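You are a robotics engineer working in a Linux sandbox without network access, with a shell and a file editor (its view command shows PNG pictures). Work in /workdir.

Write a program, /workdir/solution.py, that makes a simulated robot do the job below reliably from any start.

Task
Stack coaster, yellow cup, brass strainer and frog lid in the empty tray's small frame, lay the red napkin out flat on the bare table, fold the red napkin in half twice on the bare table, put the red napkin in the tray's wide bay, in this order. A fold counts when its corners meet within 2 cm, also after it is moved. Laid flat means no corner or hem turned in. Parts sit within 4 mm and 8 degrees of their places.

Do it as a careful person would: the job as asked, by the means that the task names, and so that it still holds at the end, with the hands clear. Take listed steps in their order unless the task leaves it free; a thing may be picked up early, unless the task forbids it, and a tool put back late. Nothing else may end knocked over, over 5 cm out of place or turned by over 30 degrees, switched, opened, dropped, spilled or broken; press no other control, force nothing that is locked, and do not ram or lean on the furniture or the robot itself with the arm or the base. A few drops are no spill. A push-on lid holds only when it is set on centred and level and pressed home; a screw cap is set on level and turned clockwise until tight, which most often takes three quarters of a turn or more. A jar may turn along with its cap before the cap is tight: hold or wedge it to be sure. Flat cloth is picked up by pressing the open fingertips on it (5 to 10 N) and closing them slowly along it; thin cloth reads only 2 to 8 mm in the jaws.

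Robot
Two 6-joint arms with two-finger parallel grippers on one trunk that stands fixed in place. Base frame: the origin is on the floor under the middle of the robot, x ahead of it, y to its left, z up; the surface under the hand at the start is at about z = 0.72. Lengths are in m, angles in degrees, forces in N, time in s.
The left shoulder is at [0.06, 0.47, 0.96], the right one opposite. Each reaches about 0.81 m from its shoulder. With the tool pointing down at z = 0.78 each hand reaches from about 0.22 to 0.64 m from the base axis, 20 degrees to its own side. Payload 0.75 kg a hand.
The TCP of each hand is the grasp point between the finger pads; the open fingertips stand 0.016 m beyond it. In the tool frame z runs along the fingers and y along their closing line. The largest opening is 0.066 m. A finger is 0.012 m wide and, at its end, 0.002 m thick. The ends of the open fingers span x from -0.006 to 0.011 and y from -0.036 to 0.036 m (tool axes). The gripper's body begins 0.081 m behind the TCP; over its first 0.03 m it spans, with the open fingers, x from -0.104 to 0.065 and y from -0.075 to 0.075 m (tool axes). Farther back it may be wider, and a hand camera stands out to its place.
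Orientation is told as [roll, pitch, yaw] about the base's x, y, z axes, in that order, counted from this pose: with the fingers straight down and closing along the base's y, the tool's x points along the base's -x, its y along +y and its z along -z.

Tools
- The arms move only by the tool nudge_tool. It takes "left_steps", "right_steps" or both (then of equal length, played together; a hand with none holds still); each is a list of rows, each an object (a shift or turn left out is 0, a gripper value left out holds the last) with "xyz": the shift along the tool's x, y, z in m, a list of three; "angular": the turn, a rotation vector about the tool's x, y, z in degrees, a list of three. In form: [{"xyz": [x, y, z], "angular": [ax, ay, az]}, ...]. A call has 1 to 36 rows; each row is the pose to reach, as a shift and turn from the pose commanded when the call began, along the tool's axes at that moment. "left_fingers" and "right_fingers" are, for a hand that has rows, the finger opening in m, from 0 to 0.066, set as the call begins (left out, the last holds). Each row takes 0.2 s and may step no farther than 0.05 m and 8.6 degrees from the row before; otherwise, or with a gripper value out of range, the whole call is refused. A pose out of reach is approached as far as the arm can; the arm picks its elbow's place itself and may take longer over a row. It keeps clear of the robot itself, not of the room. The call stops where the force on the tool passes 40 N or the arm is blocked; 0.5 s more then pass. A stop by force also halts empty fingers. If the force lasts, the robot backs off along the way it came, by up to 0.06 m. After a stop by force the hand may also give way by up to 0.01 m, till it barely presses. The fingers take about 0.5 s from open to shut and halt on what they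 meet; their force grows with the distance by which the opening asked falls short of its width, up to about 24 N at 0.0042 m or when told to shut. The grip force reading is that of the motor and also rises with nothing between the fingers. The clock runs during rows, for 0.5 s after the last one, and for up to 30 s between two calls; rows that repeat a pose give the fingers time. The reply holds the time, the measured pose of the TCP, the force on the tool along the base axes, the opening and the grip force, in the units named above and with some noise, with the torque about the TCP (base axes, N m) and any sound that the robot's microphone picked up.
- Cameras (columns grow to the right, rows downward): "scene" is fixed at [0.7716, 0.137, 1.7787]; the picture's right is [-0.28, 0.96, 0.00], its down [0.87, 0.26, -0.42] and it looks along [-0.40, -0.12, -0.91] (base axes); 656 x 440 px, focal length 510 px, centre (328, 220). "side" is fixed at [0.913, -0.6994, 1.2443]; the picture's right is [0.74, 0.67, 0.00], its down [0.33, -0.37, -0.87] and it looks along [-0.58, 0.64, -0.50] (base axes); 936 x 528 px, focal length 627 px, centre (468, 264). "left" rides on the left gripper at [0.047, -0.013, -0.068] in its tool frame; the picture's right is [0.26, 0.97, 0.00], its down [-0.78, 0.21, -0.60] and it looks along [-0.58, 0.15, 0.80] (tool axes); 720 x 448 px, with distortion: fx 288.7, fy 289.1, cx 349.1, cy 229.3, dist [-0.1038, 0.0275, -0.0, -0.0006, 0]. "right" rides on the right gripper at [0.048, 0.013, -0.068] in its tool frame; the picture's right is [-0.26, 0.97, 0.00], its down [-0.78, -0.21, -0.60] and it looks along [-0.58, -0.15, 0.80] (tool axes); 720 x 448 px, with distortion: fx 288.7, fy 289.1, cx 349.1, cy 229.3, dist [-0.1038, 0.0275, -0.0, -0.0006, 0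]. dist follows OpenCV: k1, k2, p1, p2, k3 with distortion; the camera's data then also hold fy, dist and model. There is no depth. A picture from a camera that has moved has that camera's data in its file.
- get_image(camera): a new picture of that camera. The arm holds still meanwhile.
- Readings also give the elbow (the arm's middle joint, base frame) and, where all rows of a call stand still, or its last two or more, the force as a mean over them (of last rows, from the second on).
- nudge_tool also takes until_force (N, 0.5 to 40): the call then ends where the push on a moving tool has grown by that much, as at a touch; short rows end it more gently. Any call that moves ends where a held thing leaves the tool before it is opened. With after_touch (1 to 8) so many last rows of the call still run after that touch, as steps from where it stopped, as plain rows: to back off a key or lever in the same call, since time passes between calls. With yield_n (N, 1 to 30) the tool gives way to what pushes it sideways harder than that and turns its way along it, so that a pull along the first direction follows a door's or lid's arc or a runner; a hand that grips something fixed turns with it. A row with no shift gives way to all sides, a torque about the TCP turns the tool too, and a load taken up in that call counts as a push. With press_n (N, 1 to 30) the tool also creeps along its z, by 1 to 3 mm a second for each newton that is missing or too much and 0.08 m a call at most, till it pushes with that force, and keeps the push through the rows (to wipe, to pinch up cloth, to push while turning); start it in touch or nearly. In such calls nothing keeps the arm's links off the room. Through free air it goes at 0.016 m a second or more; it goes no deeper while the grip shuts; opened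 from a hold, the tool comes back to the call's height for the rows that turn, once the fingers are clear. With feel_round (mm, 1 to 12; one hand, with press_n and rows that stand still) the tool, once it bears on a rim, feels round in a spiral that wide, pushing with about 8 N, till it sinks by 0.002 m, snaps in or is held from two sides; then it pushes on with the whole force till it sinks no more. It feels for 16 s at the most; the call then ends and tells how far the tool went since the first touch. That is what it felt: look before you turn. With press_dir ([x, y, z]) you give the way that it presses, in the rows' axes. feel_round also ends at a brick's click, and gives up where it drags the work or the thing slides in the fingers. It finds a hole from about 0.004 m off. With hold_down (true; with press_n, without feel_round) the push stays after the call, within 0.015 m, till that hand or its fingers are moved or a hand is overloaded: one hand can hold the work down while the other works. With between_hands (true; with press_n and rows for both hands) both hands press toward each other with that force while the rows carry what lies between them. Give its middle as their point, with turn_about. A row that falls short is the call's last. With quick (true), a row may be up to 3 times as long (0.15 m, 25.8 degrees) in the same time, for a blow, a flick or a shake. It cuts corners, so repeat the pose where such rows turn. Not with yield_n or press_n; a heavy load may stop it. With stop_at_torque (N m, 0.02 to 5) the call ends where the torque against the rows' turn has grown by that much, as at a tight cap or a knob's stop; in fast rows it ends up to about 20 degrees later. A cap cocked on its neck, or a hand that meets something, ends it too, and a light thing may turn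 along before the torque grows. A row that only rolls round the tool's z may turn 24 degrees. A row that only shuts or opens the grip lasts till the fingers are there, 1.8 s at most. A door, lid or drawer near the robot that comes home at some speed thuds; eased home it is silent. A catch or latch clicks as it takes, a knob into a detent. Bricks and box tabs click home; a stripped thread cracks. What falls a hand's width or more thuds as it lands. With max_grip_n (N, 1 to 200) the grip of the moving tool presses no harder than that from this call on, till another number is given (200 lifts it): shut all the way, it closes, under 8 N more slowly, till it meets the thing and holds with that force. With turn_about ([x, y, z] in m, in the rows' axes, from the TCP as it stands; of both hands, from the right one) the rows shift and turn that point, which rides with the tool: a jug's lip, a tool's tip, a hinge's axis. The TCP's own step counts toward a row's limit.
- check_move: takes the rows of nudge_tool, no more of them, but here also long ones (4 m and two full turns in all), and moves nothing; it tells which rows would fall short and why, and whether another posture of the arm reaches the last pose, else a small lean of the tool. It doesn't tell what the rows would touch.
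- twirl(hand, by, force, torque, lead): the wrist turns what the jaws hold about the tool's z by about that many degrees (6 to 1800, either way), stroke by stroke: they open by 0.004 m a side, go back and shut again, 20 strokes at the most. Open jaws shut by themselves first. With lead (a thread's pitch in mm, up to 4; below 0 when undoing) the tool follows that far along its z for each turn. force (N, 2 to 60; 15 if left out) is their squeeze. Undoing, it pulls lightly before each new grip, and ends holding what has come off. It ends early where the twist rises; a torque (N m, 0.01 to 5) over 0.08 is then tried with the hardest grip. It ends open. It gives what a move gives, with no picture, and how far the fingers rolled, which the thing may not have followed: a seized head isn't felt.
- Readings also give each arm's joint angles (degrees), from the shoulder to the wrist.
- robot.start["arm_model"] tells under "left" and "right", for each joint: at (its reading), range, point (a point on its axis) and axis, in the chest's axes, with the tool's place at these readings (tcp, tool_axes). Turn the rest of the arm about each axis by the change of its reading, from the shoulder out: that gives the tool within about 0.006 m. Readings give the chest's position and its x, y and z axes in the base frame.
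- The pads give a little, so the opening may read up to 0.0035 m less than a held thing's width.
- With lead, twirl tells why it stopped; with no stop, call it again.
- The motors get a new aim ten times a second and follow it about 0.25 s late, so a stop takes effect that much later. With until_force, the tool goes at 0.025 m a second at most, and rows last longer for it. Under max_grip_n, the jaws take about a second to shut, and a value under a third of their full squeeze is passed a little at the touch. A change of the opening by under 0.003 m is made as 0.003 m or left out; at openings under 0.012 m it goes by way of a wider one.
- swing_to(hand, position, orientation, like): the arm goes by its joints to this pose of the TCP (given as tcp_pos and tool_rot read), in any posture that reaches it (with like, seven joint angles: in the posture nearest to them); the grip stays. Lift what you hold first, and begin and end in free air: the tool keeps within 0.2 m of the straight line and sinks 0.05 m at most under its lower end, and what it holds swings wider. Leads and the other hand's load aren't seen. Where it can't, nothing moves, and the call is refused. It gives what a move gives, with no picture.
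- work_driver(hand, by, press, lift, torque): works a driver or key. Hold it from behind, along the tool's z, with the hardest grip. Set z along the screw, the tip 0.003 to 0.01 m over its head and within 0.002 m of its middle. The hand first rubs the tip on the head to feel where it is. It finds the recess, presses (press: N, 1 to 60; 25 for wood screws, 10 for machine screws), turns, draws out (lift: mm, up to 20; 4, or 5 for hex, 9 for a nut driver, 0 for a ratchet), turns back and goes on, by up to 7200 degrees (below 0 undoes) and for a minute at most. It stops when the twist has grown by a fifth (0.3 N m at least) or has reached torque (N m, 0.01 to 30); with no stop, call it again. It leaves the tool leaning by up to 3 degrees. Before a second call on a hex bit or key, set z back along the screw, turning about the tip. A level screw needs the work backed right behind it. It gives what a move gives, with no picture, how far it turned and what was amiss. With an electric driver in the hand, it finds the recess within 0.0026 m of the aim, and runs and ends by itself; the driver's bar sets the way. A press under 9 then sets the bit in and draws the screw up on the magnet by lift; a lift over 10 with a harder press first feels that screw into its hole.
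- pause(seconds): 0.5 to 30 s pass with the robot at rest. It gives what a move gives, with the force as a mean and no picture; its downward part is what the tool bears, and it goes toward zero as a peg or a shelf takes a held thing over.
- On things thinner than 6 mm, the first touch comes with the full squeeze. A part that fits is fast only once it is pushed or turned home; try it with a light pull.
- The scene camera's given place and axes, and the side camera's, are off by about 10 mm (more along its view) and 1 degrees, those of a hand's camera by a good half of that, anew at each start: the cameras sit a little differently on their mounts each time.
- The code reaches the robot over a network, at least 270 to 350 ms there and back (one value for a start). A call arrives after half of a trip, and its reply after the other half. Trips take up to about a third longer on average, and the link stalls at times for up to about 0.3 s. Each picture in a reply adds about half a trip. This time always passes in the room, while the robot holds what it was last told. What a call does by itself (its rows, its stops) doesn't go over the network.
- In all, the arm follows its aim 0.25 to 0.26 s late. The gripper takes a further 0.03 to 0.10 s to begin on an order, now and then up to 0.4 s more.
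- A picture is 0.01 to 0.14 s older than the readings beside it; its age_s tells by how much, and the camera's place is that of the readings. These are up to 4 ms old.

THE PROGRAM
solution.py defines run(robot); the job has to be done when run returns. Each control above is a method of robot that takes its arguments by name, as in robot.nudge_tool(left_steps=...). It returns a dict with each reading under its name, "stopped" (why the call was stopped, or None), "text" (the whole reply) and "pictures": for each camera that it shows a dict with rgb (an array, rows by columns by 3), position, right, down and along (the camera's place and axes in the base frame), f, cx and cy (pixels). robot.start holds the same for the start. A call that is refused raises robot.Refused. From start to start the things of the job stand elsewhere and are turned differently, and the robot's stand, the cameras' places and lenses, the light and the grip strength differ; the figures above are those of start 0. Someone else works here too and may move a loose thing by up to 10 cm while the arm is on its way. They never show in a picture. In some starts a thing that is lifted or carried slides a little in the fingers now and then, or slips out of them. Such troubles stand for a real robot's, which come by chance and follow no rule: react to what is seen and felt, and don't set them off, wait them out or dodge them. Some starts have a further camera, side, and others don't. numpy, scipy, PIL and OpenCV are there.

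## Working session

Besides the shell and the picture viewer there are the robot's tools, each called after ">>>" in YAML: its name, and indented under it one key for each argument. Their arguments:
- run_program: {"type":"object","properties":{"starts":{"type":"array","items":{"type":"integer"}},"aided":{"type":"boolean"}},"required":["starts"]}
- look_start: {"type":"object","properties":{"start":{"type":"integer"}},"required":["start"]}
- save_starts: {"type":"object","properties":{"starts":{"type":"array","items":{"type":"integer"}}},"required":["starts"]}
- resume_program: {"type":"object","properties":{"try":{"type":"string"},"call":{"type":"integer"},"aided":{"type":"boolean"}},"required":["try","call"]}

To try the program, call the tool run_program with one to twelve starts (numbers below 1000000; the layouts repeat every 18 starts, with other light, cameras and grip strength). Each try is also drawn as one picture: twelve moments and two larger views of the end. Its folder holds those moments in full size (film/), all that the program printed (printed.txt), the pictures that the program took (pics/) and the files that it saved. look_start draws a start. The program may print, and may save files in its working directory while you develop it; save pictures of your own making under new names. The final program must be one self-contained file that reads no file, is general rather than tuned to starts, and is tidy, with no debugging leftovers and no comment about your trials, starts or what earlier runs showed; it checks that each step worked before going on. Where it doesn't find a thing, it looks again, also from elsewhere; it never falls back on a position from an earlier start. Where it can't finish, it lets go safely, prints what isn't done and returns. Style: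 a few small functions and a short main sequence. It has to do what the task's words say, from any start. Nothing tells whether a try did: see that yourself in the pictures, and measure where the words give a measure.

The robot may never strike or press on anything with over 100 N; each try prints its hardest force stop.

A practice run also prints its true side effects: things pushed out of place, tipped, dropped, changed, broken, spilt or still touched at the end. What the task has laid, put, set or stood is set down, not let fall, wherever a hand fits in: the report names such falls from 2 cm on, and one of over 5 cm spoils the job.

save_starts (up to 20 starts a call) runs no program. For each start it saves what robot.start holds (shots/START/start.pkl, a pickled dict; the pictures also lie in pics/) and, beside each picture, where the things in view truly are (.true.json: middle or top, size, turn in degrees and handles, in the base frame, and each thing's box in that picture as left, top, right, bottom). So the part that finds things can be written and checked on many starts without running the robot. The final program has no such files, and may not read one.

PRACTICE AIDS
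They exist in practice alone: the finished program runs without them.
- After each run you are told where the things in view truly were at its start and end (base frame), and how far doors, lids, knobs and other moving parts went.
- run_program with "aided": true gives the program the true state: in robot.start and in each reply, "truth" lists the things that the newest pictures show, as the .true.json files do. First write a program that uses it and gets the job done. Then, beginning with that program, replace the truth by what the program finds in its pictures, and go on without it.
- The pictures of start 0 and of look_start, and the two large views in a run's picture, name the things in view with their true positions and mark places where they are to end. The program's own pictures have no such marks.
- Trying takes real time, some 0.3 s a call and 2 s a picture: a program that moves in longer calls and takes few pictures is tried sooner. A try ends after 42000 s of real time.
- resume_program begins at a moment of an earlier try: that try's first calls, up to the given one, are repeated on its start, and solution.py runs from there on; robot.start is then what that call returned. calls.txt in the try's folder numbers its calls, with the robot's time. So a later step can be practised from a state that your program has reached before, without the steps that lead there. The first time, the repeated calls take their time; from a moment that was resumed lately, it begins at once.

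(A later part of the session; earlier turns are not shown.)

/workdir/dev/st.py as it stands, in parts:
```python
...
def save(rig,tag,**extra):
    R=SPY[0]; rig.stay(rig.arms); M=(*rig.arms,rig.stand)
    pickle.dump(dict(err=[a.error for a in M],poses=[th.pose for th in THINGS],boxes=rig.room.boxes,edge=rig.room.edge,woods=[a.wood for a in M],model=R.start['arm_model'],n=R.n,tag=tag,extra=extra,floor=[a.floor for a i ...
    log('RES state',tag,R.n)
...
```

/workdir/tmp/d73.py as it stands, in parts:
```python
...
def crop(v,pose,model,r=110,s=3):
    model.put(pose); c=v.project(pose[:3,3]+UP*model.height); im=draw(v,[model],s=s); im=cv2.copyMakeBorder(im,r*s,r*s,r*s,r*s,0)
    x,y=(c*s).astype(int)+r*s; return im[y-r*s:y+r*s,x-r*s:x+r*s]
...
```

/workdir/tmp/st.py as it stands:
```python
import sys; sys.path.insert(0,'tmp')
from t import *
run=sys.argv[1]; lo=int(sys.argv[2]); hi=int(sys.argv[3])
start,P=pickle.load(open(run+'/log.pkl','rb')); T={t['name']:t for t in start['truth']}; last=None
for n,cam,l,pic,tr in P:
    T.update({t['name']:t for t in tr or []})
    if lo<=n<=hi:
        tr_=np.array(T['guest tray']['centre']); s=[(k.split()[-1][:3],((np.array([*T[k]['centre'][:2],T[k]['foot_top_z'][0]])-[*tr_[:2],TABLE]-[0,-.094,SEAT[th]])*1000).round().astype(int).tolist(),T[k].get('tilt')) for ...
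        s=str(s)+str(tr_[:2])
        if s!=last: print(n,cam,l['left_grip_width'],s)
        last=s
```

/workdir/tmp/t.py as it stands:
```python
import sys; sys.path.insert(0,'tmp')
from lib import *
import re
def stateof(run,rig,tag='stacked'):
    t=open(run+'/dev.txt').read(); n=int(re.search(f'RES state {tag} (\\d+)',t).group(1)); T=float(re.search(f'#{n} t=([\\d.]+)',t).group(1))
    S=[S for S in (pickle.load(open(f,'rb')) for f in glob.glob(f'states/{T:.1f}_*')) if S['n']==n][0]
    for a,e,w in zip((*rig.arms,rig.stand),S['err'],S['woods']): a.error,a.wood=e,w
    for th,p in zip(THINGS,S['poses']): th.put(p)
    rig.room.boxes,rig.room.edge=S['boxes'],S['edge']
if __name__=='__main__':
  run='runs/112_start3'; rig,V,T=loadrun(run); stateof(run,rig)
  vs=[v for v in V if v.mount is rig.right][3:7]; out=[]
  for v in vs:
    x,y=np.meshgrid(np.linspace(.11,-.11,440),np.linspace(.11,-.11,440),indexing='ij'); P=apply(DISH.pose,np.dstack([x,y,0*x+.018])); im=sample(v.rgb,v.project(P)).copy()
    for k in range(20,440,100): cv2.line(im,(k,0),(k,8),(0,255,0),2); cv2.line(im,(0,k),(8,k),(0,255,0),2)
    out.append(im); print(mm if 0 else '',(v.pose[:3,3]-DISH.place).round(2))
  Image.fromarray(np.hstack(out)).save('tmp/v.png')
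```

View /workdir/tmp/v.png

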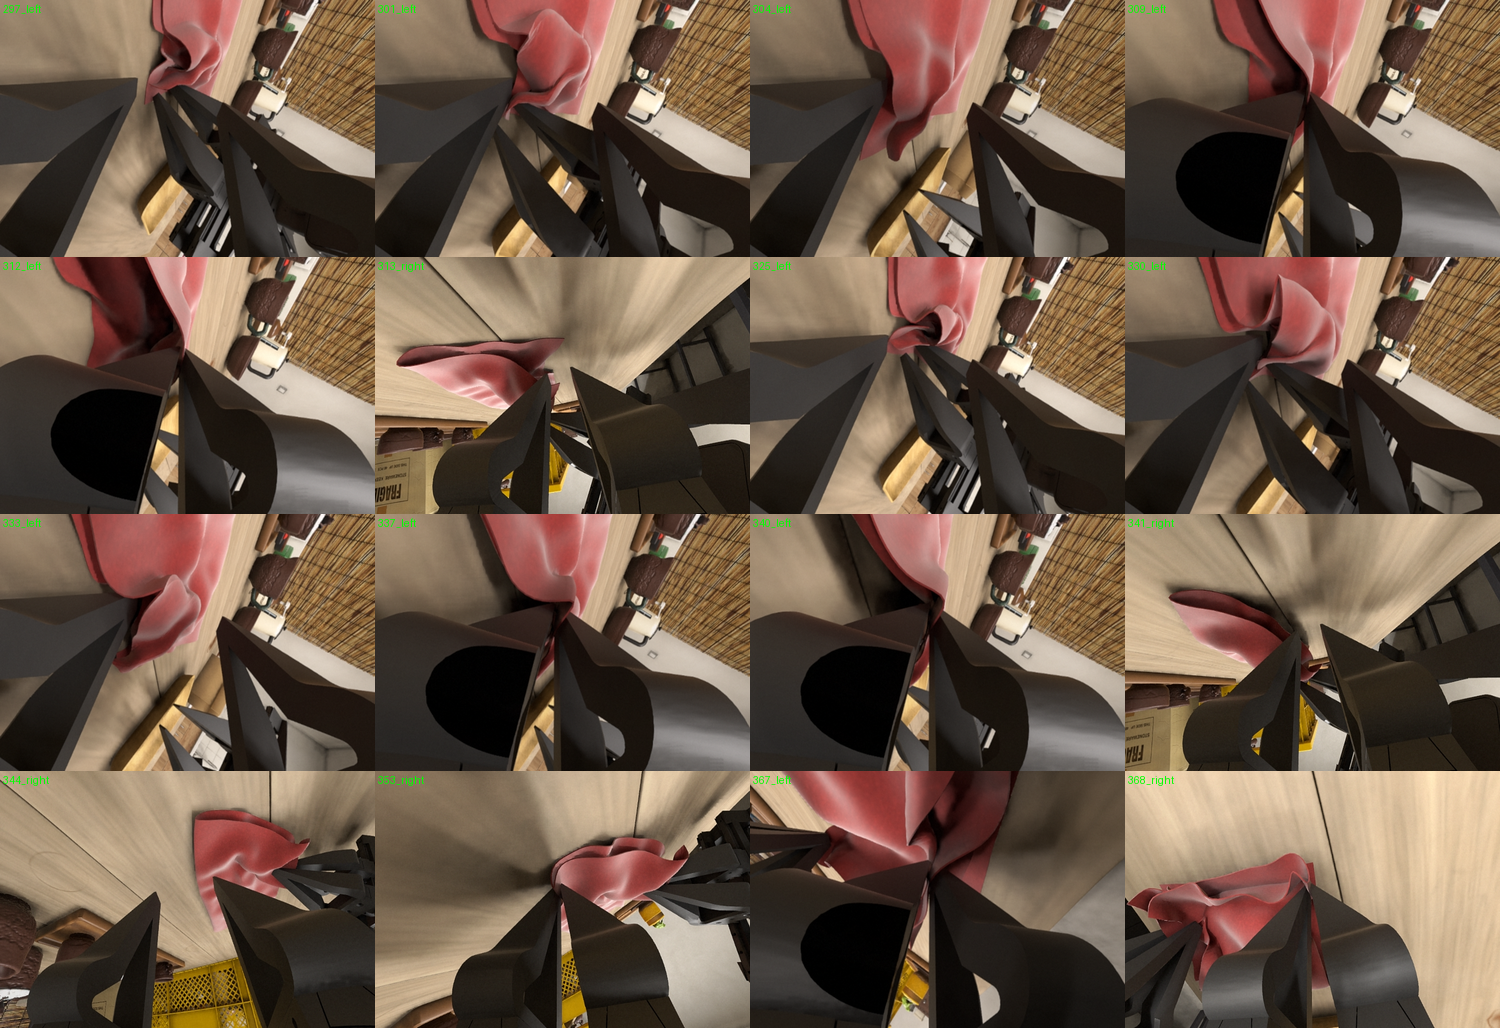

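```bash
cd /workdir && cat > tmp/zz.py <<'E'
import sys,glob
from PIL import Image,ImageDraw
import numpy as np
# zz.py RUN cols gamma n:box ...
r=sorted(glob.glob(f'runs/{sys.argv[1]}*'))[0]; cols=int(sys.argv[2]); g=float(sys.argv[3]); A=sys.argv[4:]; w=1400//cols; h=w*3//4; W=Image.new('RGB',(w*cols,h*((len(A)+cols-1)//cols))); box=None
for i,a in enumerate(A):
    n,*b=a.split(':'); box=eval(b[0]) if b else box; f=glob.glob(f'{r}/pics/{n}_*.png')[0]
    m=Image.fromarray(((np.asarray(Image.open(f).convert('RGB').crop(box).resize((w,h),Image.LANCZOS))/255.)**g*255).astype('uint8')); ImageDraw.Draw(m).text((3,3),n,fill=(0,255,0)); W.paste(m,(i%cols*w,i//cols*h))
W.save('tmp/v.png')
E
ls runs/187_start77/pics/*side.png | tail -22 | xargs -n1 basename | tr '\n' ' '; python3 tmp/zz.py 187 3 .6 297:220,50,460,230 301 326 296:460,260,620,380 325 358:380,190,660,400
```

```text
290_side.png 296_side.png 302_side.png 306_side.png 308_side.png 311_side.png 318_side.png 324_side.png 331_side.png 334_side.png 336_side.png 339_side.png 349_side.png 352_side.png 354_side.png 357_side.png 359_side.png 361_side.png 364_side.png 366_side.png 370_side.png Traceback (most recent call last):
  File "/workdir/tmp/zz.py", line 7, in <module>
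    n,*b=a.split(':'); box=eval(b[0]) if b else box; f=glob.glob(f'{r}/pics/{n}_*.png')[0]
                                                       ~~~~~~~~~~~~~~~~~~~~~~~~~~~~~~~~^^^
IndexError: list index out of range
```

View /workdir/tmp/v.png

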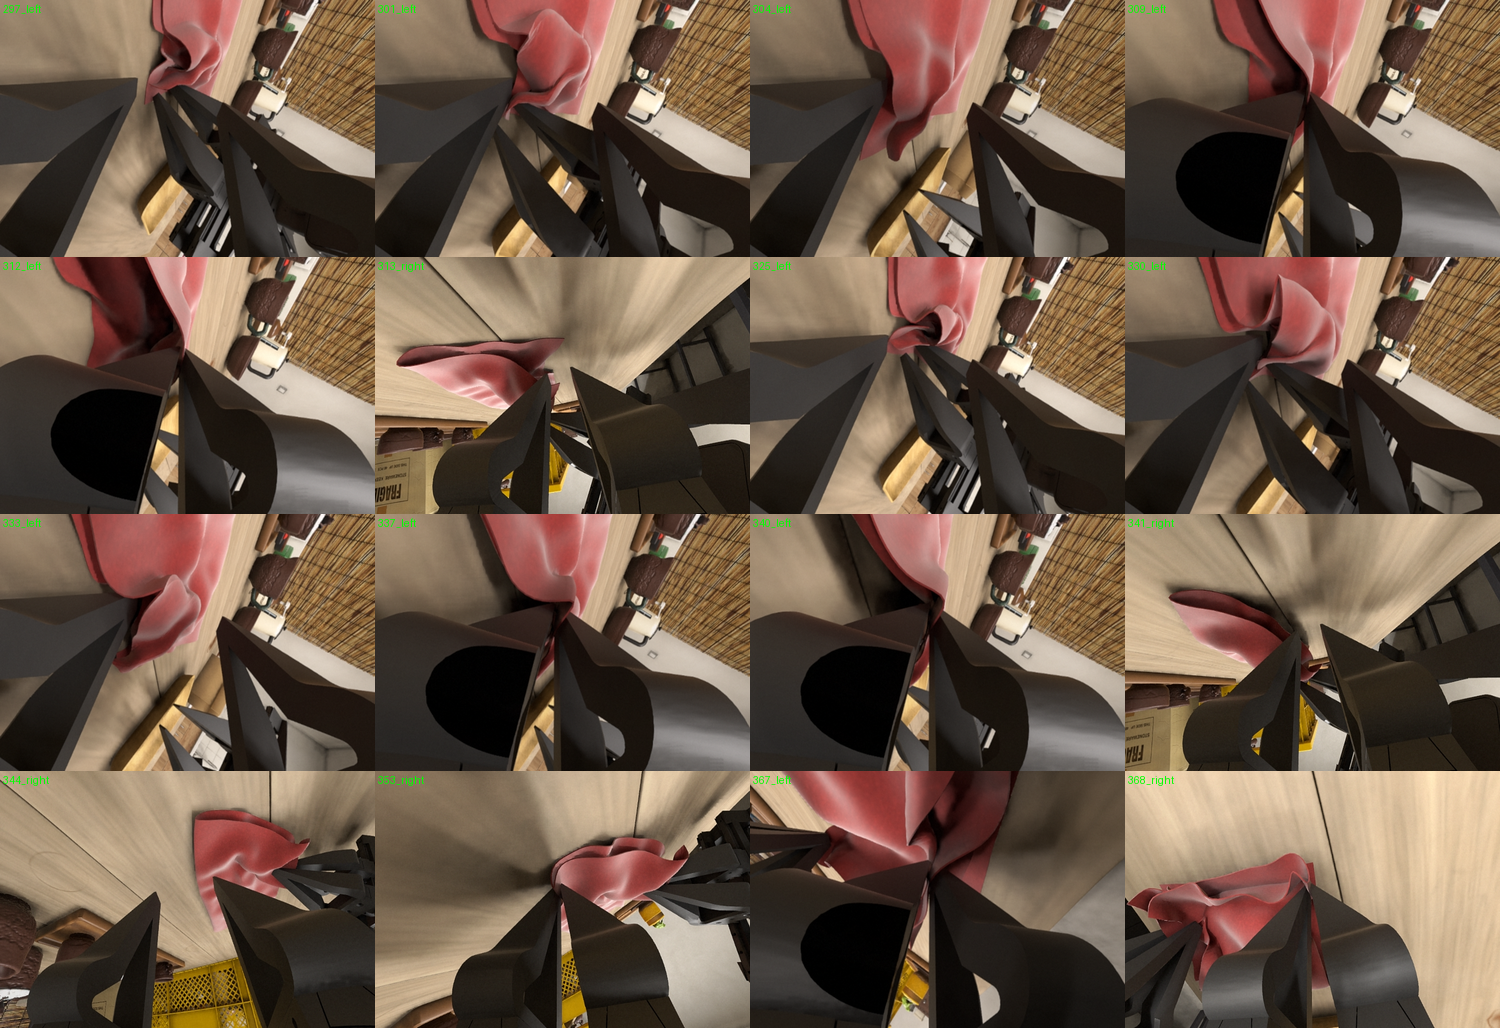

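```bash
cd /workdir && python3 tmp/zz.py 187 3 .6 297:220,50,460,230 301 325 330 296:460,260,620,380 357:380,190,660,400
```

```text
(no output)
```

View /workdir/tmp/v.png

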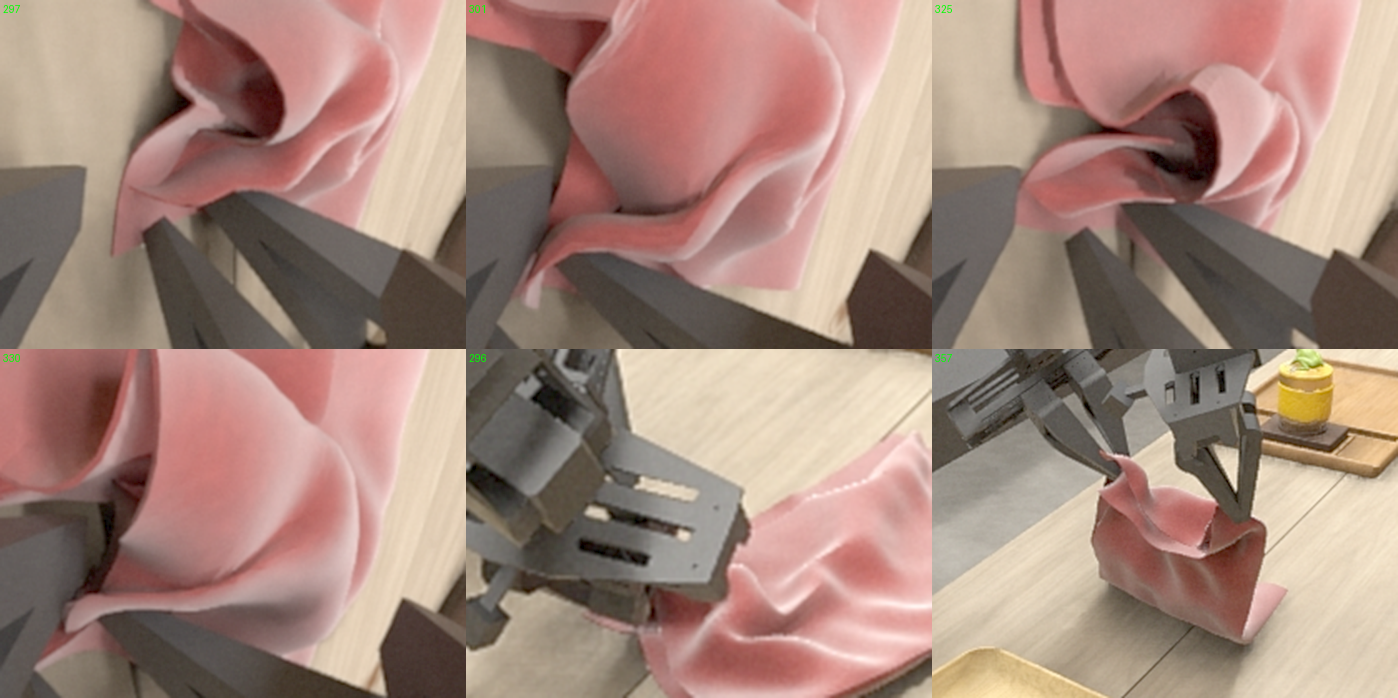

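```bash
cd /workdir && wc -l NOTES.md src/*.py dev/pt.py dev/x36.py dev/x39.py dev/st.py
```

```text
   107 NOTES.md
   103 src/a_base.py
    90 src/b1_room.py
   255 src/b2_robot.py
   270 src/c_vision.py
   156 src/d_survey.py
   206 src/e_stack.py
   129 src/f_cloth.py
   160 src/g_lay.py
   296 src/h_fold.py
    29 src/i_main.py
    14 dev/pt.py
    93 dev/x36.py
    22 dev/x39.py
    42 dev/st.py
  1972 total
```

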